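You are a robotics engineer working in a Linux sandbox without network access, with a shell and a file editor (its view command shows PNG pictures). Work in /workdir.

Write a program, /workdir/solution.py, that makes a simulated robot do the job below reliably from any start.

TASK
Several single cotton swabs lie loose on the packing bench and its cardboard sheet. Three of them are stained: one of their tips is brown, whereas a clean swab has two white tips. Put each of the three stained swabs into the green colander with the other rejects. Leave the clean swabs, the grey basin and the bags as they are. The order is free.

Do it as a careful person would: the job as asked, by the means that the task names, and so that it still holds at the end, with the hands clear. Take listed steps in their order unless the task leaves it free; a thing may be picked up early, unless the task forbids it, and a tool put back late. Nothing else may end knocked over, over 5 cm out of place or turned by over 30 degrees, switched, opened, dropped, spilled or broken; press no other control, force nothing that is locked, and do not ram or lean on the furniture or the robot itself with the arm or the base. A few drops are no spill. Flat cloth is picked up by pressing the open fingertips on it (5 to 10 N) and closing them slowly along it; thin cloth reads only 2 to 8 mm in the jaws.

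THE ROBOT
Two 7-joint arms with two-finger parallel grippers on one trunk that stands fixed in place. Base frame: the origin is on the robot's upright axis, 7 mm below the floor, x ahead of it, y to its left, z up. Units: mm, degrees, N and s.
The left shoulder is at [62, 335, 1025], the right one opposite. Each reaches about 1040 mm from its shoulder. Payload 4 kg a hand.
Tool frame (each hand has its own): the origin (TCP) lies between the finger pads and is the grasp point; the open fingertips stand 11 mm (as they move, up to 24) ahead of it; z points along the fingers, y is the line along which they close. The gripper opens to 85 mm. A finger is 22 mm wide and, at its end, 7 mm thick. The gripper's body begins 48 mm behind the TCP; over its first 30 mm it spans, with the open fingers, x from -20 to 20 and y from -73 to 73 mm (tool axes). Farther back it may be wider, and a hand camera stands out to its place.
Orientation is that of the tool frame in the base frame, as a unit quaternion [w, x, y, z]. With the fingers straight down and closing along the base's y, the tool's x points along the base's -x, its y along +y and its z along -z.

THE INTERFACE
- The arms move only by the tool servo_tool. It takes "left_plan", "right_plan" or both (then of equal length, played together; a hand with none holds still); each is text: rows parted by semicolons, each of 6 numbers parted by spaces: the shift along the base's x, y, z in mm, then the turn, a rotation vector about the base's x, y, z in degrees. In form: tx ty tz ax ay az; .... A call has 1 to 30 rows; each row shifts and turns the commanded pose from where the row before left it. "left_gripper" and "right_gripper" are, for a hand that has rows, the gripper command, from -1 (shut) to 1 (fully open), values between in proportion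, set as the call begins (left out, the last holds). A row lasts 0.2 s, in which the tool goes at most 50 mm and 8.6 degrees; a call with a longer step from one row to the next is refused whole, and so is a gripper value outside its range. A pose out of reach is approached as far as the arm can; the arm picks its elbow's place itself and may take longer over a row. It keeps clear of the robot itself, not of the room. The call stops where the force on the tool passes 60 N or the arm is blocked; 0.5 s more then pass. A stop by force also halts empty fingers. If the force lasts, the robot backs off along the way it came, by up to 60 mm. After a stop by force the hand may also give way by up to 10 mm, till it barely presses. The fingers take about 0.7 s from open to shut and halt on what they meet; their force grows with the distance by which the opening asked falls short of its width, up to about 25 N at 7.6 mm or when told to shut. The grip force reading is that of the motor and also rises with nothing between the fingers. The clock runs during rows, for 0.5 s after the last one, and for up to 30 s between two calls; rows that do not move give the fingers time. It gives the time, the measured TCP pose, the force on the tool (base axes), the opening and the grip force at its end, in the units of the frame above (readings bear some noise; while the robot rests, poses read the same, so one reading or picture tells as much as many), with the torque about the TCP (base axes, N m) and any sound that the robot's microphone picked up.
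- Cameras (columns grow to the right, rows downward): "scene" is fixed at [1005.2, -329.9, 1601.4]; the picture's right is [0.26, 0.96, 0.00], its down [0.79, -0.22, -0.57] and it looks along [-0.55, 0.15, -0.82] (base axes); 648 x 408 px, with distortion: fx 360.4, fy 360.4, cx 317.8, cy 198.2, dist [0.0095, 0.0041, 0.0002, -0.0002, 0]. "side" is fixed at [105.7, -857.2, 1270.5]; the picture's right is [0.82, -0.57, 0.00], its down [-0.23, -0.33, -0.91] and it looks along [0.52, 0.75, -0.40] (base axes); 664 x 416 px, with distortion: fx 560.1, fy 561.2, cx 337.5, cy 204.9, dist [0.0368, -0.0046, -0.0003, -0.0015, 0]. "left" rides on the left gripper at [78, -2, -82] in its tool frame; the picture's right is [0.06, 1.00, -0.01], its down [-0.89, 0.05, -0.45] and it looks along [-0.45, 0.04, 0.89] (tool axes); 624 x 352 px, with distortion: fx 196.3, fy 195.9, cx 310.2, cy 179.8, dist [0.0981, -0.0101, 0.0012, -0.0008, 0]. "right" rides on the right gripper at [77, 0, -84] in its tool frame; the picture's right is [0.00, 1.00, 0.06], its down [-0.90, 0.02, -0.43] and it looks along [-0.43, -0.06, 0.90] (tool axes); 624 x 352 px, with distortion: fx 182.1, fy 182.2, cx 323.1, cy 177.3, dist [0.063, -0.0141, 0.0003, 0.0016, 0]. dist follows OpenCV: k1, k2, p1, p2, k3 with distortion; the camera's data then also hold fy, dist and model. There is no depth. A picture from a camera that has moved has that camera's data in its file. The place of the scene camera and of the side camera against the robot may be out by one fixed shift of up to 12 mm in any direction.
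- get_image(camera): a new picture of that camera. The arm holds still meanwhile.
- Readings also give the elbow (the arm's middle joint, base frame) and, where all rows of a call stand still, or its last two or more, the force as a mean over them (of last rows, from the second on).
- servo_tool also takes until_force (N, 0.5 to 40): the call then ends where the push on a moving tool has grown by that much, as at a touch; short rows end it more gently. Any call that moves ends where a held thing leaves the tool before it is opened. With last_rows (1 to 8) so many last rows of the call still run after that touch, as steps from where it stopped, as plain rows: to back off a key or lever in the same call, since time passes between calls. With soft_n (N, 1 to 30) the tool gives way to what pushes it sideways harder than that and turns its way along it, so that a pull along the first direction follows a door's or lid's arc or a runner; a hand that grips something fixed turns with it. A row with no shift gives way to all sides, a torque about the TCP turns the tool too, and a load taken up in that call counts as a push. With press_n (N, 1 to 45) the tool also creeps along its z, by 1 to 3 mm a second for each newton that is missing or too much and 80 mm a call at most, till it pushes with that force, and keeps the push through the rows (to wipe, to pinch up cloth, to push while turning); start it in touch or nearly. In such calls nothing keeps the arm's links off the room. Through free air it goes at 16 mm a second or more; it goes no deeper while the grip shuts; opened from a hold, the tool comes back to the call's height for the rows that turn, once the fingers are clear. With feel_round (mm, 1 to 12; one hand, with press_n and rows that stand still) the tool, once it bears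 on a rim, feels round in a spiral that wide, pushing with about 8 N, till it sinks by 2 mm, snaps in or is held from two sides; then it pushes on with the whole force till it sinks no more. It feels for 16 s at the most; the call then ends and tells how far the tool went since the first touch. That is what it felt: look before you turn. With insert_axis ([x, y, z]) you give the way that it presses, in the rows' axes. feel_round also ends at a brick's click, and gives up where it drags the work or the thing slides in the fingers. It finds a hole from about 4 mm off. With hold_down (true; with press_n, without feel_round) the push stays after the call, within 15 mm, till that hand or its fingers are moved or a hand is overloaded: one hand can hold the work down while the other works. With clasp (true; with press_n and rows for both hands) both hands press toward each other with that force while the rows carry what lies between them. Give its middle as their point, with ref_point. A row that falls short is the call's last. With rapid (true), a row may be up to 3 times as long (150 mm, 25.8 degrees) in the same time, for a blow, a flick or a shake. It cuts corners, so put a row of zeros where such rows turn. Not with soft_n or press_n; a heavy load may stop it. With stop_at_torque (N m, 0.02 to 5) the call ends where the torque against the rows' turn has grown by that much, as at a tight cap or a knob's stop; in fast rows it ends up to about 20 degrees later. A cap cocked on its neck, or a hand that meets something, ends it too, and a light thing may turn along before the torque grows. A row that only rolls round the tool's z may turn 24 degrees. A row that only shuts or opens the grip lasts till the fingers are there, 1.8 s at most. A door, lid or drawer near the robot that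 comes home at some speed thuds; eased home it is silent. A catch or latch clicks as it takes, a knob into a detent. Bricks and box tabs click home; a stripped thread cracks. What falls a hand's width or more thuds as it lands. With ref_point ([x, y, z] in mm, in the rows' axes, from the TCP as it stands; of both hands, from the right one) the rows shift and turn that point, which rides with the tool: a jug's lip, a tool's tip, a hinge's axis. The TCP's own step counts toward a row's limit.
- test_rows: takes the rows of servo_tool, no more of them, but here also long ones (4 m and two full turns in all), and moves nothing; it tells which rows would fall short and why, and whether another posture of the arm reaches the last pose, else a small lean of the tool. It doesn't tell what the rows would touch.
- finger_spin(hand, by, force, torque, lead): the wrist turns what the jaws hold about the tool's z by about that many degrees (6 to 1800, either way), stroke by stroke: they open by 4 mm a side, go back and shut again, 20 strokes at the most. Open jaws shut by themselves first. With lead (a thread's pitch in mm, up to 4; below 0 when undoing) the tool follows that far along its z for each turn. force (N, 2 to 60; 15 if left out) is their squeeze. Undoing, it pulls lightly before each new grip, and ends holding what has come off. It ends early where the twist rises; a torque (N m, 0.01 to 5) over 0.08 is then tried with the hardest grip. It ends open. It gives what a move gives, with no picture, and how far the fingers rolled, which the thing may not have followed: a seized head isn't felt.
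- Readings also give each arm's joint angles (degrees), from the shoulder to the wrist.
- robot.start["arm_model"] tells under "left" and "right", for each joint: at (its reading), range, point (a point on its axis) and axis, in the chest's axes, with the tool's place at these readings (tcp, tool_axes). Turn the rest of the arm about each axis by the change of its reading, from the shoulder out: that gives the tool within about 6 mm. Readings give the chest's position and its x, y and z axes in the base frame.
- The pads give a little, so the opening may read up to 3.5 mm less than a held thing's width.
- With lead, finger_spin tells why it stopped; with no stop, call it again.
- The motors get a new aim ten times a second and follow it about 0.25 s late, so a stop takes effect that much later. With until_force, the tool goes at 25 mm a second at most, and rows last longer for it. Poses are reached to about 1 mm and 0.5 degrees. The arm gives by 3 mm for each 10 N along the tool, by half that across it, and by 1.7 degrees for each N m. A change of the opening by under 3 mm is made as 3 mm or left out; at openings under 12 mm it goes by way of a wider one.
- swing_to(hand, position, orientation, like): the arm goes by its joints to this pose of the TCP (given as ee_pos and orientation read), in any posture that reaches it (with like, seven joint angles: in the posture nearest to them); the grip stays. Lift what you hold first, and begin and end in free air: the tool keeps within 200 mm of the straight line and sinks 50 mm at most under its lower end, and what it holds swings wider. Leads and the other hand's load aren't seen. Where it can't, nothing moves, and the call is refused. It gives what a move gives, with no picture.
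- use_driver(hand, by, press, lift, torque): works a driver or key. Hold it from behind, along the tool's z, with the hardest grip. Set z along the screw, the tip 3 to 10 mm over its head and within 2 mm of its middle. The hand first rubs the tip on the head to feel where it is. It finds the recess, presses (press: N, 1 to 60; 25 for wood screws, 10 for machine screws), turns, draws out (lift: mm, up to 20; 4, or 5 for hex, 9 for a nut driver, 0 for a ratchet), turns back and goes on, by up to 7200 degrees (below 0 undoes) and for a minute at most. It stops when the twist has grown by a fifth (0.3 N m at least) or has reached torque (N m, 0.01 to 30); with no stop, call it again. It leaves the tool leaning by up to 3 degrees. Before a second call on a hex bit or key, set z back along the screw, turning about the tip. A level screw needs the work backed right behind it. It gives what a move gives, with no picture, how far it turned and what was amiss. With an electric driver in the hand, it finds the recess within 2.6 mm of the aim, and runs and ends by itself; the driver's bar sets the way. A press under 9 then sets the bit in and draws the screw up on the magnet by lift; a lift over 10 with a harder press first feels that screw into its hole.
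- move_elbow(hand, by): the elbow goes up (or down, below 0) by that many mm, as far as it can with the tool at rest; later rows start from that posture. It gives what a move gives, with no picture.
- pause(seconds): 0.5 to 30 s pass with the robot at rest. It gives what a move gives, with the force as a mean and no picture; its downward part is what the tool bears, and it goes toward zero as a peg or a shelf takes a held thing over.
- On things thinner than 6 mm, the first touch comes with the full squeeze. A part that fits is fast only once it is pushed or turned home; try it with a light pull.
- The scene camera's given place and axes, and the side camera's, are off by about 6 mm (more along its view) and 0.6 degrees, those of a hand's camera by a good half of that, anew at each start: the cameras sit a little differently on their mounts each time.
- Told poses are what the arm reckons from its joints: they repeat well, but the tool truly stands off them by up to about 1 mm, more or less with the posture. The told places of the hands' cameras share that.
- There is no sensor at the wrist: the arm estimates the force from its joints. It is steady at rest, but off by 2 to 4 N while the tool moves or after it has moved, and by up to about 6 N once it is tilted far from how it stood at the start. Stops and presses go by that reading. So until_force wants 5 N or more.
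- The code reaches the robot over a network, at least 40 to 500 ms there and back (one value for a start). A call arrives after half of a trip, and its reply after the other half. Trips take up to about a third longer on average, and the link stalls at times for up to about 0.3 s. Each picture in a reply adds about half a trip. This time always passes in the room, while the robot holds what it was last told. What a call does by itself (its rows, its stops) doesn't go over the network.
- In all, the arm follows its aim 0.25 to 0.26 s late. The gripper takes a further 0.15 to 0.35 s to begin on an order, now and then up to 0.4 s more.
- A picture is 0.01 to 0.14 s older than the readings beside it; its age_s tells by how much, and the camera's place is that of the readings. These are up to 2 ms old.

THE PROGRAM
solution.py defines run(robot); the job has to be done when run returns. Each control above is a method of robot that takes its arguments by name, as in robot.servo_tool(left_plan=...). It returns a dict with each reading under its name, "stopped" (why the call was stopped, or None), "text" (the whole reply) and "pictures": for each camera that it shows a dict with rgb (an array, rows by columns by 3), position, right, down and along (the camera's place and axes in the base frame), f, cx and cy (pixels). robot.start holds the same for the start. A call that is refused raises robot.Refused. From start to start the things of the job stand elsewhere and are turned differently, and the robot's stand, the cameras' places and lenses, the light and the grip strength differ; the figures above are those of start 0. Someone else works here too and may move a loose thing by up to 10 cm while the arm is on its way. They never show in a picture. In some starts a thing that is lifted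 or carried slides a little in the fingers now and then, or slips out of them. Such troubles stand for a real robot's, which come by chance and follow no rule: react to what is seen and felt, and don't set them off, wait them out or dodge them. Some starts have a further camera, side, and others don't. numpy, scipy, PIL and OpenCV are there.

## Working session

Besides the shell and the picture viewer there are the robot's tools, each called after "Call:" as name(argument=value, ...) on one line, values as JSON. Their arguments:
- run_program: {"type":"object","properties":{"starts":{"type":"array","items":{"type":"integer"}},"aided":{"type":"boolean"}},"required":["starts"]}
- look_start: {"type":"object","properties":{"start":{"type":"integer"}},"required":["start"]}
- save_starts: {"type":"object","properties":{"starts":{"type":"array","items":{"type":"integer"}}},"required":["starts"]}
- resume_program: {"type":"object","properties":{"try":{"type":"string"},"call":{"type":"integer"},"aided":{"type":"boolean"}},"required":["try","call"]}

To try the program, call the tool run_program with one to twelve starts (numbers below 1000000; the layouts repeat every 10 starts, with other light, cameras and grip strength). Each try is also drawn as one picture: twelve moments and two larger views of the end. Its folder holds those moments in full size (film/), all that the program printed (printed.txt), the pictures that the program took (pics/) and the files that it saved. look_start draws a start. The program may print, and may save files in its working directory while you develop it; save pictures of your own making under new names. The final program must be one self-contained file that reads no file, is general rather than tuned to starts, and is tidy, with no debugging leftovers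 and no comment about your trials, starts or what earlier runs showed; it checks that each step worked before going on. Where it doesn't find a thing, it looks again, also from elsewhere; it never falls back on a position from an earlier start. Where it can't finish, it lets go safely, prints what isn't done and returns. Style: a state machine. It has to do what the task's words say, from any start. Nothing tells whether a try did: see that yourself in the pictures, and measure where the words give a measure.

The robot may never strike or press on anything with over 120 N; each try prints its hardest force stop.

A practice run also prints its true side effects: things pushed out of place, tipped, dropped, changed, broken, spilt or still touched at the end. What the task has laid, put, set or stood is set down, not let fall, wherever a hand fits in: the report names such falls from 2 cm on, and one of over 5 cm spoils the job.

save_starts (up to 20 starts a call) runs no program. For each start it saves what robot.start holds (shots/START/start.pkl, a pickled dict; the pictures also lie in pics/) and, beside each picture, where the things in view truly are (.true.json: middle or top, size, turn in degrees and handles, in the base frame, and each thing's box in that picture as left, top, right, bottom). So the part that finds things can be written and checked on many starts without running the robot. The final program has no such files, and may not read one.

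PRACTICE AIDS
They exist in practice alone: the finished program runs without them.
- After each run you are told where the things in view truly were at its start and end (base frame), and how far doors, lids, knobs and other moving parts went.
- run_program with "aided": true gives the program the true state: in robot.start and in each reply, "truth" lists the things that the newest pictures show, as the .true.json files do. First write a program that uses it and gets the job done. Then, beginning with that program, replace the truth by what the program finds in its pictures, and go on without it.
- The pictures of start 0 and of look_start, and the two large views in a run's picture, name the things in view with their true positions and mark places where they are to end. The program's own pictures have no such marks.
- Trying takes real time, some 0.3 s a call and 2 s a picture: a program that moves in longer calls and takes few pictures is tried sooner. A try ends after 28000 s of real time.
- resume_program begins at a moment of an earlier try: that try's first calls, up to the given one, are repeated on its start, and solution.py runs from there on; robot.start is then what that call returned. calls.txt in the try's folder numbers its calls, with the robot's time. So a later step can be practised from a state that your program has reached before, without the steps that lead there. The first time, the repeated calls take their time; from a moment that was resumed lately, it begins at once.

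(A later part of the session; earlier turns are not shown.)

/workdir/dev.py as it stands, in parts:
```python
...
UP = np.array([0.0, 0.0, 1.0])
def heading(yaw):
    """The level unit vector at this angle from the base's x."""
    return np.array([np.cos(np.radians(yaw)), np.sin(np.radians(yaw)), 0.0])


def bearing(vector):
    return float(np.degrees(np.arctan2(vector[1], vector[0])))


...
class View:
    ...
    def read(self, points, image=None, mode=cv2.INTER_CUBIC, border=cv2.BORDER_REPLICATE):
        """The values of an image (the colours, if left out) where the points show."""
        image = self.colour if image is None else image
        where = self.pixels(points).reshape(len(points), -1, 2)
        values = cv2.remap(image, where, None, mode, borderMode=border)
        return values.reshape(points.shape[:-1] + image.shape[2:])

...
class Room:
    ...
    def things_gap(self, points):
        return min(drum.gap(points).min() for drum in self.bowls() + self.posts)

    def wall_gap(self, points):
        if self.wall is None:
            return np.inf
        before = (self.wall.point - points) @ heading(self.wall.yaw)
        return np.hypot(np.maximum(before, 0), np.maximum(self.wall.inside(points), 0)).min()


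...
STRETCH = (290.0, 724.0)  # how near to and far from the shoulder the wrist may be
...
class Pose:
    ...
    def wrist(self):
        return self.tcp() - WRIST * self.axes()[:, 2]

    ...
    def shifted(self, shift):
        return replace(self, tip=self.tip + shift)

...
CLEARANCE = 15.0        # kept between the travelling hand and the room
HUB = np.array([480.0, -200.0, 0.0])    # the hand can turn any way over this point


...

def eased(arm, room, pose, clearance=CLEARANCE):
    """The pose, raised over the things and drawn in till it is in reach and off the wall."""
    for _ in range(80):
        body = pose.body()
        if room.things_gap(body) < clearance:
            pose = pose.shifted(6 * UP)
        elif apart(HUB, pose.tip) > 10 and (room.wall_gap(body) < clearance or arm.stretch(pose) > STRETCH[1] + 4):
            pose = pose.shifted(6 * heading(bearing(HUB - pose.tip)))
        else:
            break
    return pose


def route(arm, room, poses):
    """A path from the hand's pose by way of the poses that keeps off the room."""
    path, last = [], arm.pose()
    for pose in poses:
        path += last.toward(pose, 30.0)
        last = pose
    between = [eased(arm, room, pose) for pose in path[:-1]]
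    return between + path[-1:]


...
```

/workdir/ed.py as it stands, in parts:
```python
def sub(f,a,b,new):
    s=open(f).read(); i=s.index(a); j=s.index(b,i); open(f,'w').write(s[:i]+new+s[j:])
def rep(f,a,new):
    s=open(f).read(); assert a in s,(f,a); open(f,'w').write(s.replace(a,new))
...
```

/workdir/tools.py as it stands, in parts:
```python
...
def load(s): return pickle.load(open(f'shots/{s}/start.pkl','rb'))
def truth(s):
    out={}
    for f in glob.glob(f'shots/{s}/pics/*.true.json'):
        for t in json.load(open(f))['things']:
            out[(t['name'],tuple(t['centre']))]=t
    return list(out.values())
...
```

```bash
cd /workdir && cat mock.py && cat build.py ed.py tools.py; grep -v '^    ' /tmp/mock6.txt | cut -c1-220 | tail -80
```

```text
"""Crude kinematic stand-in for the robot, to test the program's logic only."""
from tools import *
import sys, io, contextlib, dev as S
from scipy.spatial.transform import Rotation as Rot
H=S.heading
src=loadpic('runs/004_start1/pics/008_right.png')
def crop(c,z): return S.View(src).read(S.level_grid(np.array([*c,z]),110,1.0),src['rgb'])
COL=crop((368.3,22.4),771); BAS=crop((541,-23),775)
class Refused(Exception): pass
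class Mock:
    Refused=Refused
    def __init__(s,seed,trouble=''):
        r=s.r=np.random.default_rng(seed); k=[0,1,2,3,4,6,7,8,9][seed%9]; st=s.start=load(k+10*(seed%4)); s.trouble=trouble
        c=[t for t in truth(k) if t['name']=='colander'][0]; s.z=tz(k); s.o=np.array([*c['centre'][:2],s.z]); s.a=c['yaw']; s.u=H(s.a); s.v=H(s.a+90)
        s.col=s.o.copy(); P=s.P
        s.sw=[[P(455,128),s.a+70,1],[P(r.uniform(365,420),r.uniform(-60,-20)),s.a+r.uniform(100,130),1],[P(270,0),s.a+20,0],[P(10,130),s.a+95,0]]
        for st_ in (1,0):
            while 1:
                p=P(r.uniform(470,690),r.uniform(-65,140))
                if min(S.apart(p,w[0]) for w in s.sw)>65: break
            s.sw.append([p,r.uniform(0,360),st_])
        s.pos={h:np.array(st[h+'_ee_pos']) for h in('left','right')}; s.R={h:Rot.from_quat([0,1,0,0]) for h in s.pos}; s.w=85.; s.held=None; s.t=0; s.bad=[]; s.done=0; s.calls=0
        p=st['pictures']['right']; Ri=s.R['right'].inv(); s.cam=dict(p); s.c0=Ri.apply(p['position']-s.pos['right']); s.ax=Ri.apply([p[k] for k in('right','down','along')]); s.err=r.normal(0,2,3)
        s.rays=Ri.apply(ray(p,np.mgrid[:624,:352].T.reshape(-1,2))); s.gap=[999,999]
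    def P(s,u,v): return s.o+u*s.u+v*s.v
    def reply(s,stop=None):
        d=dict(s.start,stopped=stop,time=round(s.t,1),pictures={}); s.calls+=1
        for h in s.pos: q=s.R[h].as_quat(); d[h+'_ee_pos']=s.pos[h].round(1).tolist(); d[h+'_orientation']=[q[3],*q[:3]]
        d['right_width']=s.w; return d
    def swing_to(s,hand,position,orientation,like): s.pos[hand]=np.array(position); s.R[hand]=Rot.from_quat(orientation[1:]+orientation[:1]); return s.reply()
    def tip(s): return s.pos['right']+s.R['right'].apply([-9,0,24])
    def drop(s):
        w=s.held; s.held=None; w[0]=S.at_height(s.tip(),s.z); w[1]=S.bearing(s.R['right'].apply([0,1,0]))+90
        if S.apart(w[0],s.col)<35:
            s.sw=[x for x in s.sw if x is not w]; s.done+=w[2]
            if not w[2]: s.bad.append('clean')
            if not 50<s.tip()[2]-s.z<66: s.bad.append(f'height {s.tip()[2]-s.z:.0f}')
    def servo_tool(s,left_plan=None,right_plan=None,right_gripper=None,until_force=None):
        h='left' if left_plan else 'right'; rows=np.array([[float(x) for x in r.split()] for r in (left_plan or right_plan).split(';')]); s.t+=.8
        assert len(rows)<=30 and np.linalg.norm(rows[:,:3],axis=1).max()<=50 and np.linalg.norm(rows[:,3:],axis=1).max()<=8.6
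        if right_gripper is not None:
            assert -1<=right_gripper<=1; w=(right_gripper+1)*42.5
            if w>3 and s.held: s.drop()
            if w<1 and not s.held and s.tip()[2]<s.z+3:
                for x in s.sw:
                    d=x[0]-s.tip()
                    if abs(d@H(x[1]+90))<s.w/2-1 and abs(d@H(x[1]))<30: s.held=x
            s.w=2. if s.held else w
        for r in rows:
            s.pos[h]=s.pos[h]+r[:3]; s.R[h]=Rot.from_rotvec(r[3:],degrees=True)*s.R[h]; s.t+=.2
            if h=='left': continue
            B=s.pos[h]+s.R[h].apply(S.HAND_POINTS); d=np.linalg.norm(s.pos[h]-s.R[h].apply([0,0,310])-[62,-335,1025])
            if not 245<d<735: s.bad.append(f'reach {d:.0f}')
            rm=S.Room(s.z,S.Drum(s.P(150,105)+[0,0,68],103),None,S.Edge(s.P(735,-115),s.a),[S.Drum(s.P(*q)+[0,0,95],18) for q in((313,270),(-33,313))])
            s.gap=np.minimum(s.gap,[rm.things_gap(B),rm.wall_gap(B)])
            if 'm' in s.trouble:
                for x in s.sw:
                    if x[2] and not s.held and np.linalg.norm(s.tip()-x[0])<s.r.uniform(0,160) and 'm' in s.trouble:
                        p=x[0]+s.r.uniform(10,100)*H(s.r.uniform(0,360))
                        if (p-s.o)@s.v>-70 and (p-s.o)@s.u<740: x[0]=p; x[1]+=s.r.uniform(-30,30); s.trouble=s.trouble.replace('m','',1); print('MOVED',p)
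            if 'c' in s.trouble and s.held and S.apart(s.tip(),s.col)<s.r.uniform(0,200): s.col=s.P(-60,s.r.uniform(-30,70)); s.trouble=s.trouble.replace('c',''); print('MOVED COL')
            if 's' in s.trouble and s.held and s.r.random()<.03: s.drop(); s.w=0; s.trouble=s.trouble.replace('s','',1); print('SLIP'); return s.reply('the held thing left the tool')
            if B[:,2].min()<s.z and r[2]<0:
                if until_force: s.pos[h][2]+=s.z-B[:,2].min(); return s.reply('the force on the tool changed')
                if B[:,2].min()<s.z-3: s.bad.append('ram')
        return s.reply()
    def get_image(s,camera):
        R=s.R['right']; p=dict(s.cam,position=s.pos['right']+R.apply(s.c0+s.err)); p['right'],p['down'],p['along']=R.apply(s.ax)
        D=R.apply(s.rays).reshape(352,624,3); e=p['position']; hit=lambda z:e+D*((z-e[2])/np.minimum(D[...,2:],-1e-3))
        Q=hit(s.z)-s.o; U=Q@s.u; V=Q@s.v; im=np.zeros((352,624,3))+[110,108,118]+s.r.normal(0,14,(352,624,1))
        eu,ev=(e-s.o)@s.u,(e-s.o)@s.v; du,dv=D@s.u,D@s.v
        t=(735-eu)/du; im[(t>0)&(abs(ev+t*dv+265)<150)]=[120,122,138]; t=(-115-ev)/dv; im[(t>0)&(eu+t*du>735)]=[95,92,102]
        im[(V>-115)&(U>-150)]=[150,120,100]; im[(V>-108)&(U>-143)]=[150,142,160]; im[(V>-104)&(U>-140)&(U<335+.15*(V+100))&(V<360)]=[145,105,80]
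        im=im.clip(0,255).astype(np.uint8)
        def body(pts,c):
            q=project(p,pts); q=q[np.isfinite(q).all(1)]
            if len(q)>2: cv2.fillConvexPoly(big,cv2.convexHull((q*4+1.5).round().astype(np.int32)),c)
        big=cv2.resize(im,None,fx=4,fy=4,interpolation=0)
        for x in s.sw:
            if x is s.held: continue
            for a,b,w,c in((-25,25,1,(205,168,140)),(24,37,2.2,(215,208,222)),(-37,-24,2.2,(140,112,88) if x[2] else (215,208,222))):
                body([x[0]+[0,0,2.5]+i*H(x[1])+j*H(x[1]+90) for i in(a,b) for j in(-w,w)],c)
        for q in((313,270),(-33,313)): body([s.P(*q)+18*H(a)+[0,0,z] for a in range(0,360,20) for z in(0,95)],(150,70,30))
        im=cv2.resize(big,(624,352),interpolation=cv2.INTER_AREA)
        for tex,c,z,r in((COL,s.col,58,76),(BAS,s.P(150,105),62,102)):
            Q=(hit(s.z+z)-c)[...,:2]; m=np.linalg.norm(Q,axis=-1)<r; i=(Q[m]+110).round().astype(int); im[m]=tex[i[:,0],i[:,1]]
        big=cv2.resize(im,None,fx=4,fy=4,interpolation=0)
        for k in(-1,1):
            for b in((-11,11,k*s.w/2,k*(s.w/2+8),-16,24),(-15,15,k*s.w/2,k*(s.w/2+14),-60,-16)): body(s.pos['right']+R.apply(S.box_points(*b,10)),(30,30,32))
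        im=cv2.GaussianBlur(cv2.resize(big,(624,352),interpolation=cv2.INTER_AREA),(0,0),.7)
        p['rgb']=(im+s.r.normal(0,2,im.shape)).clip(0,255).astype(np.uint8); p['position']=s.pos['right']+R.apply(s.c0); s.last=p
        return dict(s.reply(),pictures={'right':p})
def one(a):
    seed,tr=a; m=Mock(seed,tr); out=io.StringIO()
    with contextlib.redirect_stdout(out): S.run(m)
    o=out.getvalue(); open(f'/tmp/mock{seed}.txt','w').write(o)
    return (seed,tr,'done',m.done,sorted(set(m.bad))[:4],'gap',m.gap.round(),'t',round(m.t),m.calls,o.strip().split('\n')[-1][:8],[l.split('choice=')[-1][:19] for l in o.split('\n') if 'grasp' in l])
if __name__=='__main__':
    import multiprocessing as mp; cv2.setNumThreads(1)
    for r in mp.Pool(2).imap(one,[(k,sys.argv[3]) for k in range(int(sys.argv[1]),int(sys.argv[2]))]): print(*r,flush=True)
import glob,sys,re
parts=[open(f).read() for f in sorted(glob.glob('src/[a-f]_*.py'))]
src=''.join(parts)
open('dev.py','w').write(src)
clean='\n'.join(l for l in src.split('\n') if '#DEV' not in l).replace(', info)',')')
open('final.py','w').write(clean.rstrip()+'\n')
def sub(f,a,b,new):
    s=open(f).read(); i=s.index(a); j=s.index(b,i); open(f,'w').write(s[:i]+new+s[j:])
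def rep(f,a,new):
    s=open(f).read(); assert a in s,(f,a); open(f,'w').write(s.replace(a,new))
A,B,C,D,E,F=['src/'+n+'.py' for n in 'a_head b_vision c_room d_arm e_plan f_job'.split()]
import pickle, json, glob, numpy as np, cv2
def load(s): return pickle.load(open(f'shots/{s}/start.pkl','rb'))
def truth(s):
    out={}
    for f in glob.glob(f'shots/{s}/pics/*.true.json'):
        for t in json.load(open(f))['things']:
            out[(t['name'],tuple(t['centre']))]=t
    return list(out.values())
def project(p,P):
    P=np.asarray(P,float); d=P-np.asarray(p['position'])
    z=d@np.asarray(p['along']); zz=np.where(z>1,z,np.nan)
    x=d@np.asarray(p['right'])/zz; y=d@np.asarray(p['down'])/zz
    k1,k2,p1,p2,k3=p.get('dist',np.zeros(5)); r2=x*x+y*y
    g=1+k1*r2+k2*r2*r2+k3*r2**3
    g=np.where(r2<4.5,g,np.nan)
    xd=x*g+2*p1*x*y+p2*(r2+2*x*x); yd=y*g+p1*(r2+2*y*y)+2*p2*x*y
    return np.stack([p['f']*xd+p['cx'],p.get('fy',p['f'])*yd+p['cy']],-1)
def ray(p,uv):
    K=np.array([[p['f'],0,p['cx']],[0,p.get('fy',p['f']),p['cy']],[0,0,1]])
    n=cv2.undistortPointsIter(np.asarray(uv,float).reshape(-1,1,2),K,np.asarray(p['dist'],float),None,None,(3,50,1e-9)).reshape(-1,2)
    return n[:,:1]*np.asarray(p['right'])+n[:,1:]*np.asarray(p['down'])+np.asarray(p['along'])
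def onz(p,uv,z):
    r=ray(p,uv); o=np.asarray(p['position']); return o+r*((z-o[2])/r[:,2:])
def ortho(p,z,x0=200,x1=1300,y0=-800,y1=500,res=2):
    xs=np.arange(x0,x1,res); ys=np.arange(y0,y1,res)
    X,Y=np.meshgrid(xs,ys,indexing='ij')
    uv=np.nan_to_num(project(p,np.stack([X,Y,np.full(X.shape,z)],-1)),nan=-10).astype(np.float32)
    return cv2.remap(p['rgb'],uv[...,0],uv[...,1],cv2.INTER_CUBIC)
def grid(im,x0=200,y0=-800,res=2):
    im=im.copy()
    for x in range(x0,x0+int(im.shape[0]*res),100):
        for y in range(y0,y0+int(im.shape[1]*res),100):
            cv2.circle(im,(int((y-y0)/res),int((x-x0)/res)),1,(255,255,0),-1)
        cv2.putText(im,str(x),(0,int((x-x0)/res)+4),0,0.35,(255,255,0))
    for y in range(y0,y0+int(im.shape[1]*res),100):
        cv2.putText(im,str(y),(int((y-y0)/res)-12,10),0,0.35,(255,255,0))
    return im
def tz(s): return [t for t in truth(s) if t['name']=='stained swab'][0]['foot_top_z'][0]
def loadpic(f):
    p=json.load(open(f[:-4]+'.json'))
    for k in ('position','right','down','along','dist'): p[k]=np.array(p[k])
    p['rgb']=cv2.imread(f)[...,::-1].copy(); return p
def montage(ims,n,f):
    ims=list(ims)
    while len(ims)%n: ims.append(np.zeros_like(ims[0]))
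    cv2.imwrite(f,np.vstack([np.hstack(ims[i:i+n]) for i in range(0,len(ims),n)])[...,::-1])
  seen [561. -77. 716.] -20 False False wood 0.22 shine 0.36 over 0.00 tan 0.44 c0 0.02 c1 0.02 dB -0.00 dR -0.13 yel 0.00 rg 0.00 out -0.94
STATE choose
STATE inspect
  near [562.1 -79.3 716.4] -20 False False wood 0.22 shine 0.37 over 0.00 tan 0.44 c0 0.02 c1 0.03 dB 0.00 dR -0.14 yel 0.00 rg 0.00 out -0.95
STATE choose
STATE survey
  seen [ 830. -298.  716.] -115 False False wood 0.24 shine 0.31 over 0.00 tan 0.25 c0 0.02 c1 0.02 dB 0.01 dR -0.12 yel 0.01 rg 0.00 out -0.30
  seen [ 866. -153.  716.] -132 True True wood 0.24 shine 0.30 over 0.00 tan 0.25 c0 0.02 c1 0.02 dB 0.84 dR 0.27 yel 0.44 rg 0.18 out 0.53
  seen [563. -77. 716.] 160 False False wood 0.21 shine 0.36 over 0.00 tan 0.44 c0 0.02 c1 0.02 dB 0.01 dR -0.14 yel 0.00 rg -0.00 out -0.92
  seen [561. -77. 716.] -20 False False wood 0.21 shine 0.36 over 0.01 tan 0.44 c0 0.02 c1 0.02 dB 0.00 dR -0.14 yel 0.00 rg 0.00 out -0.93
STATE choose
STATE inspect
  near [563.1 -79.6 716.4] -20 False False wood 0.22 shine 0.38 over 0.00 tan 0.44 c0 0.02 c1 0.02 dB -0.00 dR -0.13 yel -0.00 rg 0.00 out -0.96
STATE choose
STATE survey
  seen [ 830. -299.  716.] -115 False False wood 0.24 shine 0.30 over 0.00 tan 0.26 c0 0.02 c1 0.02 dB 0.00 dR -0.11 yel 0.01 rg 0.01 out -0.29
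  seen [ 866. -154.  716.] -132 True True wood 0.23 shine 0.30 over 0.00 tan 0.25 c0 0.02 c1 0.02 dB 0.83 dR 0.27 yel 0.44 rg 0.18 out 0.53
  seen [561. -77. 716.] -20 False False wood 0.21 shine 0.36 over 0.00 tan 0.44 c0 0.02 c1 0.02 dB -0.00 dR -0.13 yel -0.01 rg -0.01 out -0.93
  seen [561. -77. 716.] -20 False False wood 0.21 shine 0.36 over 0.00 tan 0.44 c0 0.02 c1 0.02 dB 0.01 dR -0.14 yel 0.01 rg 0.00 out -0.92
  seen [193.  85. 716.] 135 False False wood 0.08 shine 0.03 over 0.00 tan 0.33 c0 0.06 c1 0.07 dB 0.10 dR 0.10 yel 0.18 rg 0.08 out 0.12
STATE choose
STATE inspect
  near [563.  -79.5 716.4] 160 False False wood 0.23 shine 0.37 over 0.00 tan 0.44 c0 0.02 c1 0.02 dB 0.00 dR -0.13 yel 0.00 rg 0.00 out -0.96
STATE choose
STATE survey
  seen [ 830. -299.  716.] -115 False False wood 0.24 shine 0.30 over 0.00 tan 0.26 c0 0.02 c1 0.02 dB 0.01 dR -0.12 yel 0.01 rg 0.01 out -0.30
  seen [ 866. -153.  716.] -132 True True wood 0.23 shine 0.30 over 0.00 tan 0.25 c0 0.02 c1 0.02 dB 0.82 dR 0.26 yel 0.43 rg 0.17 out 0.52
  seen [563. -77. 716.] 160 False False wood 0.21 shine 0.36 over 0.01 tan 0.44 c0 0.02 c1 0.02 dB 0.01 dR -0.13 yel 0.00 rg -0.01 out -0.92
  seen [563. -78. 716.] 160 False False wood 0.21 shine 0.36 over 0.00 tan 0.44 c0 0.02 c1 0.02 dB 0.01 dR -0.14 yel 0.01 rg -0.00 out -0.93
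STATE choose
STATE inspect
  near [562.9 -79.4 716.4] -20 False False wood 0.22 shine 0.37 over 0.00 tan 0.44 c0 0.02 c1 0.02 dB 0.00 dR -0.14 yel 0.00 rg 0.00 out -0.96
STATE choose
STATE survey
  seen [ 830. -299.  716.] 65 False False wood 0.24 shine 0.30 over 0.00 tan 0.25 c0 0.02 c1 0.02 dB -0.00 dR -0.12 yel -0.00 rg 0.00 out -0.30
  seen [ 866. -153.  716.] -132 True True wood 0.23 shine 0.30 over 0.00 tan 0.26 c0 0.02 c1 0.02 dB 0.83 dR 0.27 yel 0.44 rg 0.17 out 0.53
  seen [563. -77. 716.] 160 False False wood 0.22 shine 0.36 over 0.00 tan 0.44 c0 0.02 c1 0.03 dB 0.00 dR -0.13 yel -0.00 rg -0.00 out -0.93
  seen [562. -77. 716.] -21 False False wood 0.21 shine 0.36 over 0.00 tan 0.44 c0 0.02 c1 0.02 dB 0.03 dR -0.12 yel 0.02 rg 0.01 out -0.89
STATE choose
STATE inspect
  near [563.1 -79.6 716.4] 160 False False wood 0.22 shine 0.37 over 0.00 tan 0.44 c0 0.02 c1 0.02 dB -0.00 dR -0.14 yel -0.00 rg -0.00 out -0.96
STATE choose
STATE survey
  seen [ 866. -154.  716.] -132 True True wood 0.23 shine 0.30 over 0.00 tan 0.24 c0 0.02 c1 0.02 dB 0.84 dR 0.26 yel 0.45 rg 0.17 out 0.54
  seen [ 830. -299.  716.] -115 False False wood 0.22 shine 0.30 over 0.01 tan 0.23 c0 0.02 c1 0.02 dB 0.00 dR -0.12 yel -0.01 rg -0.00 out -0.30
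  seen [563. -77. 716.] 160 False False wood 0.21 shine 0.36 over 0.00 tan 0.43 c0 0.02 c1 0.02 dB 0.00 dR -0.13 yel -0.01 rg -0.01 out -0.93
  seen [561. -77. 716.] -20 False False wood 0.22 shine 0.36 over 0.00 tan 0.44 c0 0.02 c1 0.02 dB -0.00 dR -0.14 yel 0.00 rg 0.01 out -0.93
STATE choose
STATE inspect
  near [563.1 -79.4 716.4] 160 False False wood 0.23 shine 0.38 over 0.01 tan 0.44 c0 0.02 c1 0.02 dB 0.00 dR -0.13 yel -0.00 rg -0.01 out -0.96
STATE choose
STATE survey
  seen [ 866. -154.  716.] -132 True True wood 0.23 shine 0.30 over 0.01 tan 0.24 c0 0.02 c1 0.02 dB 0.83 dR 0.26 yel 0.43 rg 0.17 out 0.52
  seen [ 830. -299.  716.] -115 False False wood 0.22 shine 0.30 over 0.00 tan 0.23 c0 0.02 c1 0.02 dB 0.01 dR -0.12 yel -0.00 rg 0.00 out -0.30
  seen [563. -77. 716.] 160 False False wood 0.21 shine 0.36 over 0.00 tan 0.43 c0 0.02 c1 0.02 dB 0.01 dR -0.13 yel -0.00 rg -0.00 out -0.92
  seen [561. -77. 716.] -20 False False wood 0.22 shine 0.36 over 0.00 tan 0.43 c0 0.02 c1 0.03 dB 0.00 dR -0.14 yel 0.00 rg 0.00 out -0.93
STATE choose
STATE inspect
  near [563.  -79.4 716.4] 160 False False wood 0.24 shine 0.37 over 0.00 tan 0.44 c0 0.02 c1 0.03 dB 0.00 dR -0.12 yel 0.00 rg -0.01 out -0.96
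STATE choose
STATE survey
  seen [204.  77. 716.] 135 False False wood 0.07 shine 0.03 over 0.00 tan 0.17 c0 0.07 c1 0.07 dB 0.14 dR 0.09 yel 0.05 rg 0.01 out 0.10
  seen [ 866. -154.  716.] -132 True True wood 0.24 shine 0.30 over 0.00 tan 0.24 c0 0.02 c1 0.02 dB 0.82 dR 0.26 yel 0.42 rg 0.16 out 0.51
  seen [ 830. -298.  716.] -115 False False wood 0.22 shine 0.30 over 0.00 tan 0.23 c0 0.02 c1 0.02 dB 0.01 dR -0.13 yel -0.00 rg -0.01 out -0.29
  seen [561. -77. 716.] -20 False False wood 0.21 shine 0.36 over 0.00 tan 0.44 c0 0.02 c1 0.02 dB -0.01 dR -0.14 yel -0.01 rg -0.01 out -0.92
  seen [561. -77. 716.] -20 False False wood 0.21 shine 0.36 over 0.00 tan 0.44 c0 0.02 c1 0.02 dB 0.00 dR -0.13 yel -0.00 rg -0.00 out -0.93
  seen [193.  85. 716.] 136 False False wood 0.08 shine 0.03 over 0.01 tan 0.32 c0 0.06 c1 0.07 dB 0.14 dR 0.08 yel 0.25 rg 0.10 out 0.19
STATE choose
STATE inspect
  near [563.1 -79.4 716.4] 160 False False wood 0.22 shine 0.37 over -0.00 tan 0.45 c0 0.02 c1 0.02 dB -0.00 dR -0.14 yel -0.00 rg -0.00 out -0.95
STATE choose
STATE survey
  seen [ 866. -154.  716.] -132 True True wood 0.23 shine 0.30 over 0.00 tan 0.24 c0 0.02 c1 0.02 dB 0.83 dR 0.26 yel 0.43 rg 0.17 out 0.52
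  seen [ 830. -299.  716.] -115 False False wood 0.23 shine 0.30 over 0.00 tan 0.23 c0 0.02 c1 0.02 dB 0.01 dR -0.12 yel -0.01 rg 0.00 out -0.30
  seen [563. -77. 716.] 160 False False wood 0.21 shine 0.36 over 0.00 tan 0.44 c0 0.03 c1 0.03 dB 0.01 dR -0.15 yel 0.01 rg 0.01 out -0.91
  seen [561. -77. 716.] -20 False False wood 0.21 shine 0.35 over 0.00 tan 0.44 c0 0.02 c1 0.02 dB 0.01 dR -0.14 yel 0.00 rg 0.00 out -0.92
  seen [190. 120. 716.] -126 False False wood 0.08 shine 0.03 over 0.00 tan 0.40 c0 0.06 c1 0.06 dB 0.17 dR 0.09 yel 0.33 rg 0.15 out 0.15
STATE finish
STATE report
Not done: 1 stained swab(s) could not be put into the colander.
```

```bash
cd /workdir && grep -v '^  seen' /tmp/mock6.txt | cut -c1-260 | sed -n '20,140p'
```

```text
    LOOK [398.1, -185.2, 891.9] [-0.04677763471347639, 0.9530706690376822, 0.20261619621749982, 0.22003370137556003] 0.0
camera error [-0.5 -0.5 -0.2 -0.5 -0.5 -0.2 -0.2 -0.2 -0.2 -0.5 -0.5 -0.5 -0.5 -0.5 -0.5 -0.5 -0.5 -0.5 -0.5 -0.2 -0.2 -0.2 -0.2]
edge 955.44806 -40.0 -115.5
edge 570.2137 -130.0 -157.5
wall 0.36375136796565477 453.0
basin 0.74434805
edge 1009.9767 -40.0 -115.5
edge 566.8308 -130.0 -151.5
wall 0.3277801912691858 456.0
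basin 0.7451883
ROOM 705.5521853796099 Room(bench=713.9219404759606, colander=Drum(top=array([355.9,  94.8, 770.2]), radius=73.72000000000001), basin=Drum(top=array([539.9,  82.8, 785.9]), radius=105.0), wall=Edge(point=array([ 630.9, -286.7,  713.9]), yaw=-40.0), posts=[Drum
STATE choose
STATE inspect
    25.6 right True [ 592.7 -206.1  798.3] [-0. -0.  0.] 20.0 [0.0, 0.0, 0.0] [28, 22, 51, 88, -17, 79, -156]  
    LOOK [592.7, -206.1, 798.3] [-0.010147859065934956, 0.8139596836385184, 0.5806591930458217, 0.014197038382576237] 20.0
  near [ 629.6 -194.8  716.4] 71 True True wood 0.26 shine 0.31 over 0.00 tan 0.27 c0 0.02 c1 0.02 dB 0.87 dR 0.28 yel 0.46 rg 0.17 out 0.56
  near [563.7 -79.4 716.4] -20 False False wood 0.24 shine 0.38 over 0.00 tan 0.44 c0 0.02 c1 0.03 dB 0.00 dR -0.12 yel 0.00 rg -0.00 out -0.96
  grasp Grasp(pose=Pose(tip=array([ 633.9, -182.5,  713.9]), yaw=71.0, pitch=2), opening=20.0, choice=(0, 2, 13)) 17.03764292592991
STATE straddle
    26.8 right True [ 633.6 -183.3  778.3] [ 0. -0.  0.] 20.0 [0.0, 0.0, 0.0] [28, 22, 51, 88, -17, 79, -156]  
    28.0 right True [ 633.6 -183.3  752.3] [ 0. -0.  0.] 20.0 [0.0, 0.0, 0.0] [28, 22, 51, 88, -17, 79, -156]  
    30.4 right False [ 633.6 -183.3  737.4] [ 0.  -0.  13.1] 20.0 [0.0, 0.0, 0.0] [28, 22, 51, 88, -17, 79, -156] the force on the tool changed 
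    LOOK [633.6, -183.3, 737.4] [-0.010147859065934956, 0.8139596836385184, 0.5806591930458217, 0.014197038382576237] 20.0
  between (array([0., 0., 0.]), True, {'wood': 0.26413995, 'shine': 0.31122, 'over': 0.00037908557, 'tan': 0.2824716567993164, 'c0': 0.029614449, 'c1': 0.31142378, 'dB': 0.8778906, 'dR': 0.2913661, 'yel': 0.4664907455444336, 'rg': 0.17664718627929688, 'out': 0
STATE pinch
    32.2 right True [ 633.6 -183.3  735.9] [0. 0. 0.] 2.0 [0.0, 0.0, 0.0] [28, 22, 51, 88, -17, 79, -156]  
    33.6 right True [ 633.6 -183.3  767.4] [-0.  0.  0.] 2.0 [0.0, 0.0, 0.0] [28, 22, 51, 88, -17, 79, -156]  
STATE carry
    38.6 right True [355.4  94.2 818.6] [-0.   0.  -0.1] 2.0 [0.0, 0.0, 0.0] [28, 22, 51, 88, -17, 79, -156]  
STATE aim
    LOOK [355.4, 94.2, 818.6] [-0.008142847739865379, 0.8842088438675844, 0.4667657608013245, 0.01543175299815966] 2.0
  rim Drum(top=array([355.4,  93.5, 770.2]), radius=75.24000000000001) 0.706579
STATE lay
    42.2 right True [355.4  94.2 791.6] [-0.   0.  -0.1] 2.0 [0.0, 0.0, 0.0] [28, 22, 51, 88, -17, 79, -156]  
    LOOK [355.4, 94.2, 791.6] [-0.008142847739865379, 0.8842088438675844, 0.4667657608013245, 0.01543175299815966] 2.0
  rim Drum(top=array([355. ,  93.1, 770.2]), radius=76.0) 0.623815
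    44.0 right True [355.4  94.2 791.6] [-0.   0.  -0.1] 13.999999999999998 [0.0, 0.0, 0.0] [28, 22, 51, 88, -17, 79, -156]  
    45.8 right True [355.4  94.2 847.4] [-0.  0. -0.] 13.999999999999998 [0.0, 0.0, 0.0] [28, 22, 51, 88, -17, 79, -156]  
STATE choose
STATE inspect
    50.2 right True [ 736.6 -126.7  800.3] [ 0. -0.  0.] 20.0 [0.0, 0.0, 0.0] [28, 22, 51, 88, -17, 79, -156]  
    LOOK [736.6, -126.7, 800.3] [-0.04939158315716885, 0.948196794199469, 0.25399788561604414, 0.1843051412350106] 20.0
  near [785.6 -99.2 716.4] 30 True True wood 0.27 shine 0.31 over -0.00 tan 0.28 c0 0.02 c1 0.02 dB 0.87 dR 0.29 yel 0.46 rg 0.18 out 0.56
  near [ 830.4 -298.7  716.4] -115 False False wood 0.26 shine 0.31 over 0.00 tan 0.28 c0 0.02 c1 0.02 dB 0.00 dR -0.12 yel 0.00 rg -0.00 out -0.31
  near [ 866.2 -154.1  716.4] -132 True True wood 0.26 shine 0.32 over 0.00 tan 0.27 c0 0.02 c1 0.02 dB 0.88 dR 0.29 yel 0.47 rg 0.17 out 0.57
  grasp Grasp(pose=Pose(tip=array([785.6, -99.2, 713.9]), yaw=29.99999999999999, pitch=22), opening=20.0, choice=(0, 22, 0)) inf
STATE straddle
    51.4 right True [784.5 -99.9 779.4] [ 0.  0. -0.] 20.0 [0.0, 0.0, 0.0] [28, 22, 51, 88, -17, 79, -156]  
    52.6 right True [784.5 -99.9 753.4] [ 0.  0. -0.] 20.0 [0.0, 0.0, 0.0] [28, 22, 51, 88, -17, 79, -156]  
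    54.8 right False [784.5 -99.9 739.4] [ 0.  0. 14.] 20.0 [0.0, 0.0, 0.0] [28, 22, 51, 88, -17, 79, -156] the force on the tool changed 
    LOOK [784.5, -99.9, 739.4] [-0.04939158315716885, 0.948196794199469, 0.25399788561604414, 0.1843051412350106] 20.0
  between (array([0.9, 0.5, 0. ]), True, {'wood': 0.25784492, 'shine': 0.31648958, 'over': 0.00063991547, 'tan': 0.2722601890563965, 'c0': 0.025325298, 'c1': 0.20768547, 'dB': 0.8922, 'dR': 0.28267527, 'yel': 0.4794502258300781, 'rg': 0.1792302131652832, 'out'
STATE pinch
    56.6 right True [784.5 -99.9 737.9] [0. 0. 0.] 2.0 [0.0, 0.0, 0.0] [28, 22, 51, 88, -17, 79, -156]  
    58.0 right True [784.5 -99.9 769.4] [0. 0. 0.] 2.0 [0.0, 0.0, 0.0] [28, 22, 51, 88, -17, 79, -156]  
STATE carry
    64.0 right True [362.   87.3 820.6] [-0.   0.1 -0.1] 2.0 [0.0, 0.0, 0.0] [28, 22, 51, 88, -17, 79, -156]  
STATE aim
    LOOK [362.0, 87.3, 820.6] [-0.0890263809360766, 0.8682312407697826, 0.45800331478407685, 0.16876545764932532] 2.0
  rim Drum(top=array([355.5,  93.9, 770.2]), radius=75.24000000000001) 0.622809
STATE lay
    67.6 right True [362.   87.3 793.6] [-0.   0.1 -0.1] 2.0 [0.0, 0.0, 0.0] [28, 22, 51, 88, -17, 79, -156]  
    LOOK [362.0, 87.3, 793.6] [-0.0890263809360766, 0.8682312407697826, 0.45800331478407685, 0.16876545764932532] 2.0
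  rim Drum(top=array([356.1,  93.5, 770.2]), radius=75.24000000000001) 0.59670377
    69.4 right True [362.   87.3 793.6] [-0.   0.1 -0.1] 13.999999999999998 [0.0, 0.0, 0.0] [28, 22, 51, 88, -17, 79, -156]  
    71.2 right True [362.   87.3 849.4] [-0.   0.1 -0. ] 13.999999999999998 [0.0, 0.0, 0.0] [28, 22, 51, 88, -17, 79, -156]  
STATE choose
STATE inspect
    75.2 right True [ 593.6 -202.3  800.3] [-0.1  0.   0. ] 20.0 [0.0, 0.0, 0.0] [28, 22, 51, 88, -17, 79, -156]  
    LOOK [593.6, -202.3, 800.3] [-0.09494805525286866, 0.8882814245183468, 0.3955513817698746, 0.21326059654633317] 20.0
  near [563.9 -79.9 716.4] 160 False False wood 0.23 shine 0.37 over 0.00 tan 0.44 c0 0.02 c1 0.02 dB -0.00 dR -0.14 yel 0.00 rg 0.00 out -0.95
STATE choose
STATE survey
    78.8 right True [355.1  -9.6 890.3] [-0.1  0.  -0. ] 0.0 [0.0, 0.0, 0.0] [28, 22, 51, 88, -17, 79, -156]  
    LOOK [355.1, -9.6, 890.3] [-0.09146234704249168, 0.8901157887524197, 0.3963722522393205, 0.20546912016618268] 0.0
    81.6 right True [578.1  40.  890.3] [-0.  0. -0.] 0.0 [0.0, 0.0, 0.0] [28, 22, 51, 88, -17, 79, -156]  
    LOOK [578.1, 40.0, 890.3] [-0.06948393535560173, 0.9266718237357968, 0.30115844803987474, 0.21390395741052792] 0.0
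    84.6 right True [ 729.4 -168.4  890.3] [-0.1 -0.  -0. ] 0.0 [0.0, 0.0, 0.0] [28, 22, 51, 88, -17, 79, -156]  
    LOOK [729.4, -168.4, 890.3] [-0.027400312790971076, 0.9671058454629979, 0.11884175782490682, 0.22323114282586848] 0.0
    87.2 right True [ 538.6 -244.1  890.3] [-0.1  0.  -0. ] 0.0 [0.0, 0.0, 0.0] [28, 22, 51, 88, -17, 79, -156]  
    LOOK [538.6, -244.1, 890.3] [0.007852190490695436, 0.9737910019247512, -0.033884573215592975, 0.2247693559471223] 0.0
    88.4 right True [ 520.  -270.6  890.3] [-0.1 -0.  -0. ] 0.0 [0.0, 0.0, 0.0] [28, 22, 51, 88, -17, 79, -156]  
    LOOK [520.0, -270.6, 890.3] [-0.007846054727299575, 0.9737825643284717, 0.03412619435975689, 0.22476957021270152] 0.0
    90.6 right True [ 398.1 -185.2  890.3] [-0.  0. -0.] 0.0 [0.0, 0.0, 0.0] [28, 22, 51, 88, -17, 79, -156]  
    LOOK [398.1, -185.2, 890.3] [-0.04675768178841747, 0.9530626676375087, 0.20270330852575952, 0.21999236228141972] 0.0
STATE choose
STATE inspect
    93.4 right True [ 588.3 -202.1  800.3] [-0. -0.  0.] 20.0 [0.0, 0.0, 0.0] [28, 22, 51, 88, -17, 79, -156]  
    LOOK [588.3, -202.1, 800.3] [-0.0949360829169149, 0.8882531046279751, 0.3956362322248303, 0.21322648529227414] 20.0
  near [563.8 -79.5 716.4] 160 False False wood 0.22 shine 0.37 over 0.00 tan 0.44 c0 0.03 c1 0.03 dB -0.00 dR -0.14 yel -0.00 rg 0.00 out -0.95
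STATE choose
STATE survey
    97.0 right True [355.1  -9.6 890.3] [-0.1  0.  -0. ] 0.0 [0.0, 0.0, 0.0] [28, 22, 51, 88, -17, 79, -156]  
    LOOK [355.1, -9.6, 890.3] [-0.09145105686568368, 0.890087192063489, 0.396456946876586, 0.20543462219397016] 0.0
    99.8 right True [578.1  40.  890.3] [-0.  0. -0.] 0.0 [0.0, 0.0, 0.0] [28, 22, 51, 88, -17, 79, -156]  
    LOOK [578.1, 40.0, 890.3] [-0.06947631304758482, 0.9266522367028006, 0.3012456678790038, 0.21386846827698494] 0.0
    102.8 right True [ 729.4 -168.4  890.3] [-0.1 -0.  -0. ] 0.0 [0.0, 0.0, 0.0] [28, 22, 51, 88, -17, 79, -156]  
    LOOK [729.4, -168.4, 890.3] [-0.02739960090532716, 0.9671032575097793, 0.11893111248173813, 0.22319485134755807] 0.0
    105.4 right True [ 538.6 -244.1  890.3] [-0.1  0.  -0. ] 0.0 [0.0, 0.0, 0.0] [28, 22, 51, 88, -17, 79, -156]  
    LOOK [538.6, -244.1, 890.3] [0.007847217315179218, 0.9738024216603699, -0.033795913518787156, 0.22473339978347256] 0.0
    106.6 right True [ 520.  -270.6  890.3] [-0.1 -0.  -0. ] 0.0 [0.0, 0.0, 0.0] [28, 22, 51, 88, -17, 79, -156]  
    LOOK [520.0, -270.6, 890.3] [-0.007848507613224613, 0.9737877716583758, 0.034215434686485156, 0.22473335472527195] 0.0
    108.8 right True [ 398.1 -185.2  890.3] [-0.  0. -0.] 0.0 [0.0, 0.0, 0.0] [28, 22, 51, 88, -17, 79, -156]  
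    LOOK [398.1, -185.2, 890.3] [-0.04675380865609825, 0.9530522994362604, 0.2027920973347513, 0.21995627104944906] 0.0
STATE choose
STATE inspect
    111.6 right True [ 588.3 -202.1  800.3] [-0. -0.  0.] 20.0 [0.0, 0.0, 0.0] [28, 22, 51, 88, -17, 79, -156]  
    LOOK [588.3, -202.1, 800.3] [-0.09492410969724574, 0.8882247764692727, 0.3957210789969936, 0.21319237205338992] 20.0
  near [562.1 -79.3 716.4] -20 False False wood 0.22 shine 0.37 over 0.00 tan 0.44 c0 0.02 c1 0.03 dB 0.00 dR -0.14 yel 0.00 rg 0.00 out -0.95
STATE choose
STATE survey
    115.2 right True [355.1  -9.6 890.3] [-0.1  0.  -0. ] 0.0 [0.0, 0.0, 0.0] [28, 22, 51, 88, -17, 79, -156]  
    LOOK [355.1, -9.6, 890.3] [-0.09143976583760076, 0.8900585870891544, 0.3965416378234199, 0.20540012230946336] 0.0
    118.0 right True [578.1  40.  890.3] [-0.  0. -0.] 0.0 [0.0, 0.0, 0.0] [28, 22, 51, 88, -17, 79, -156]  
    LOOK [578.1, 40.0, 890.3] [-0.06946869009284555, 0.9266326410440338, 0.3013328849139787, 0.21383297715264113] 0.0
    121.0 right True [ 729.4 -168.4  890.3] [-0.1 -0.  -0. ] 0.0 [0.0, 0.0, 0.0] [28, 22, 51, 88, -17, 79, -156]  
    LOOK [729.4, -168.4, 890.3] [-0.027398888764633214, 0.9671006605542507, 0.11902046603149592, 0.22315855779163174] 0.0
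    123.6 right True [ 538.6 -244.1  890.3] [-0.1  0.  -0. ] 0.0 [0.0, 0.0, 0.0] [28, 22, 51, 88, -17, 79, -156]  
    LOOK [538.6, -244.1, 890.3] [0.007842244066616978, 0.9738138323313194, -0.0337072535073907, 0.22469744152788515] 0.0
    124.8 right True [ 520.  -270.6  890.3] [-0.1 -0.  -0. ] 0.0 [0.0, 0.0, 0.0] [28, 22, 51, 88, -17, 79, -156]  
    LOOK [520.0, -270.6, 890.3] [-0.007850960426091541, 0.9737929699237472, 0.03430467469471837, 0.22469713714590514] 0.0
```

```bash
cd /workdir && nproc && free -g && python3 -c "
from tools import *
s=load(0)
print(s['arm_model']['right'])
for k in [0,1,2,3,4,6,7,8,9]:
    for kk in (k,k+10,k+20,k+30):
        try:
            print(kk,[(t['name'][:7],[round(x) for x in t['centre'][:2]],round(t['yaw'])) for t in sorted(truth(kk),key=lambda t:t['centre'][0]) if t['name']=='stained swab'])
        except Exception as e: print(kk,e)
"
```

```text
2
               total        used        free      shared  buff/cache   available
Mem:               3           0           3           0           0           3
Swap:              0           0           0
{'at': [29.9, 28.16, 65.22, 92.76, -26.19, 76.13, -140.78], 'range': [[-175.0, 175.0], [-126.0, 126.0], [-175.0, 175.0], [2.0, 145.0], [-175.0, 175.0], [-117.0, 117.0], [-175.0, 175.0]], 'point': [[60.0, -330.0, -128.4], [62.7, -334.7, 0.0], [151.9, -290.7, 185.5], [241.1, -236.3, 368.2], [401.0, -359.3, 315.4], [480.8, -424.2, 290.0], [480.9, -424.0, 122.6]], 'axis': [[0.0, 0.0, 1.0], [-0.4985, 0.8669, 0.0], [-0.4092, -0.2353, -0.8816], [0.4849, 0.7624, -0.4285], [-0.7524, 0.6134, 0.24], [0.6319, 0.7751, -0.0002], [0.0003, 0.0, 1.0]], 'slides': [False, False, False, False, False, False, False], 'tcp': [480.8, -424.0, -19.5], 'tool_axes': [[-1.0, -0.0005, 0.0003], [-0.0005, 1.0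, 0.0], [-0.0003, 0.0, -1.0]]}
0 [('stained', [658, -341], 59), ('stained', [803, -355], -155), ('stained', [810, -280], 23)]
10 [('stained', [658, -341], 59), ('stained', [803, -355], -155), ('stained', [810, -280], 23)]
20 [('stained', [658, -341], 59), ('stained', [803, -355], -155), ('stained', [810, -280], 23)]
30 [('stained', [658, -341], 59), ('stained', [803, -355], -155), ('stained', [810, -280], 23)]
1 [('stained', [562, -301], 77), ('stained', [756, -242], 21), ('stained', [805, -423], -163)]
11 [('stained', [562, -301], 77), ('stained', [756, -242], 21), ('stained', [805, -423], -163)]
21 [('stained', [562, -301], 77), ('stained', [756, -242], 21), ('stained', [805, -423], -163)]
31 [('stained', [562, -301], 77), ('stained', [756, -242], 21), ('stained', [804, -423], -163)]
2 [('stained', [572, -314], 64), ('stained', [751, -248], 21), ('stained', [814, -486], -1)]
12 [('stained', [572, -314], 64), ('stained', [751, -248], 21), ('stained', [814, -486], -1)]
22 [('stained', [572, -314], 64), ('stained', [751, -248], 21), ('stained', [814, -486], -1)]
32 [('stained', [572, -314], 64), ('stained', [751, -248], 21), ('stained', [814, -486], -1)]
3 [('stained', [623, -308], 50), ('stained', [804, -249], 20), ('stained', [912, -358], -10)]
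13 [('stained', [623, -308], 50), ('stained', [804, -249], 20), ('stained', [912, -358], -10)]
23 [('stained', [623, -308], 50), ('stained', [804, -249], 20), ('stained', [912, -358], -10)]
33 [('stained', [623, -308], 50), ('stained', [804, -249], 20), ('stained', [912, -358], -10)]
4 [('stained', [633, -314], 82), ('stained', [792, -230], 21), ('stained', [793, -511], 144)]
14 [('stained', [633, -314], 82), ('stained', [792, -230], 21), ('stained', [793, -511], 144)]
24 [('stained', [633, -314], 82), ('stained', [792, -230], 21), ('stained', [793, -511], 144)]
34 [('stained', [633, -314], 82), ('stained', [792, -230], 21), ('stained', [793, -511], 144)]
6 [('stained', [580, -290], 52), ('stained', [736, -406], 83), ('stained', [754, -236], 18)]
16 [('stained', [580, -290], 52), ('stained', [736, -406], 83), ('stained', [754, -236], 18)]
26 [('stained', [580, -290], 52), ('stained', [736, -406], 83), ('stained', [754, -236], 18)]
36 [('stained', [580, -290], 52), ('stained', [736, -406], 83), ('stained', [754, -236], 18)]
7 [('stained', [628, -196], 78), ('stained', [790, -96], 30), ('stained', [797, -279], 31)]
17 [('stained', [628, -196], 78), ('stained', [790, -96], 30), ('stained', [797, -279], 31)]
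27 [('stained', [628, -196], 78), ('stained', [790, -96], 30), ('stained', [797, -279], 31)]
37 [('stained', [628, -196], 78), ('stained', [790, -96], 30), ('stained', [797, -279], 31)]
8 [('stained', [612, -222], 66), ('stained', [759, -354], 84), ('stained', [794, -149], 28)]
18 [('stained', [612, -222], 66), ('stained', [759, -354], 84), ('stained', [794, -149], 28)]
28 [('stained', [612, -222], 66), ('stained', [759, -354], 84), ('stained', [794, -149], 28)]
38 [('stained', [612, -222], 66), ('stained', [759, -354], 84), ('stained', [794, -149], 28)]
9 [('stained', [700, -198], 84), ('stained', [800, -187], 169), ('stained', [836, -117], 29)]
19 [('stained', [700, -197], 84), ('stained', [800, -187], 169), ('stained', [836, -117], 29)]
29 [('stained', [700, -197], 84), ('stained', [800, -187], 169), ('stained', [836, -117], 29)]
39 [('stained', [700, -197], 84), ('stained', [800, -187], 169), ('stained', [836, -117], 29)]
```

```bash
cd /workdir && cat > /tmp/e.py <<'EOF'
from ed import *
rep(E,'HUB = np.array([480.0, -200.0, 0.0])    # the hand can turn any way over this point\n','')
sub(E,'def eased(','def route(','''def eased(arm, room, pose, clearance=CLEARANCE):
    """The pose, changed just enough to be clear of the things and the wall and in the arm's reach."""
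    for _ in range(80):
        body, stretch = pose.body(), arm.stretch(pose)
        if room.things_gap(body) < clearance:
            pose = pose.shifted(6 * UP)
        elif room.wall_gap(body) < clearance:
            pose = pose.shifted(6 * heading(room.wall.yaw + 135))
        elif stretch > STRETCH[1] + 4:
            pose = pose.shifted(6 * heading(bearing(arm.shoulder - pose.wrist())))
        elif stretch < STRETCH[0] - 4 and pose.pitch > 2:
            pose = replace(pose, pitch=pose.pitch - 1)
        else:
            break
    return pose


''')
EOF
python3 -c "import sys; sys.path.insert(0,'.'); exec(open('/tmp/e.py').read())" && python3 build.py && OMP_NUM_THREADS=1 timeout 550 python3 mock.py 0 12 '' ; cp dev.py solution.py
```

```text
0  done 3 [] gap [ 30. 150.] t 131 81 Done: th ['(0, 22, 0)) 31.7481', '(0, 22, 0)) inf', '(45, 47, 0)) inf', '(45, 47, 0)) inf']
1  done 3 [] gap [36. 59.] t 119 74 Done: th ['(0, 22, 0)) 17.8127', '(0, 22, 0)) inf', '(0, 22, 0)) inf']
2  done 3 [] gap [36. 67.] t 116 73 Done: th ['(0, 22, 0)) 9.16617', '(0, 22, 0)) 21.5064', '(0, 22, 0)) inf']
3  done 3 [] gap [35. 88.] t 116 73 Done: th ['(0, 22, -7)) 6.1354', '(0, 22, 0)) inf', '(0, 22, 0)) 34.4041']
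4  done 3 [] gap [ 37. 139.] t 117 73 Done: th ['(0, 22, 0)) 41.0139', '(0, 22, 0)) inf', '(0, 22, 0)) inf']
5  done 3 [] gap [ 35. 140.] t 115 73 Done: th ['(0, 22, 0)) 37.2355', '(0, 22, 0)) inf', '(0, 22, 0)) 31.0414']
6  done 2 [] gap [36. 79.] t 292 187 Not done ['(0, 2, 13)) 17.0376', '(0, 22, 0)) inf']
7  done 3 [] gap [ 35. 121.] t 114 73 Done: th ['(0, 17, 0)) 21.3698', '(0, 22, 0)) inf', '(0, 22, 0)) inf']
8  done 3 [] gap [ 36. 128.] t 118 74 Done: th ['(0, 2, 0)) 9.697118', '(0, 22, 0)) inf', '(15, 47, 0)) inf']
9  done 3 [] gap [ 39. 156.] t 120 74 Done: th ['(0, 22, 0)) 41.6211', '(0, 22, 0)) inf', '(0, 32, 0)) inf']
10  done 3 [] gap [ 35. 148.] t 117 73 Done: th ['(0, 22, 0)) 26.3237', '(0, 22, 0)) inf', '(0, 22, 0)) inf']
11  done 3 [] gap [ 36. 172.] t 114 73 Done: th ['(0, 22, -7)) 6.3538', '(0, 22, 0)) inf', '(0, 22, 0)) inf']
```

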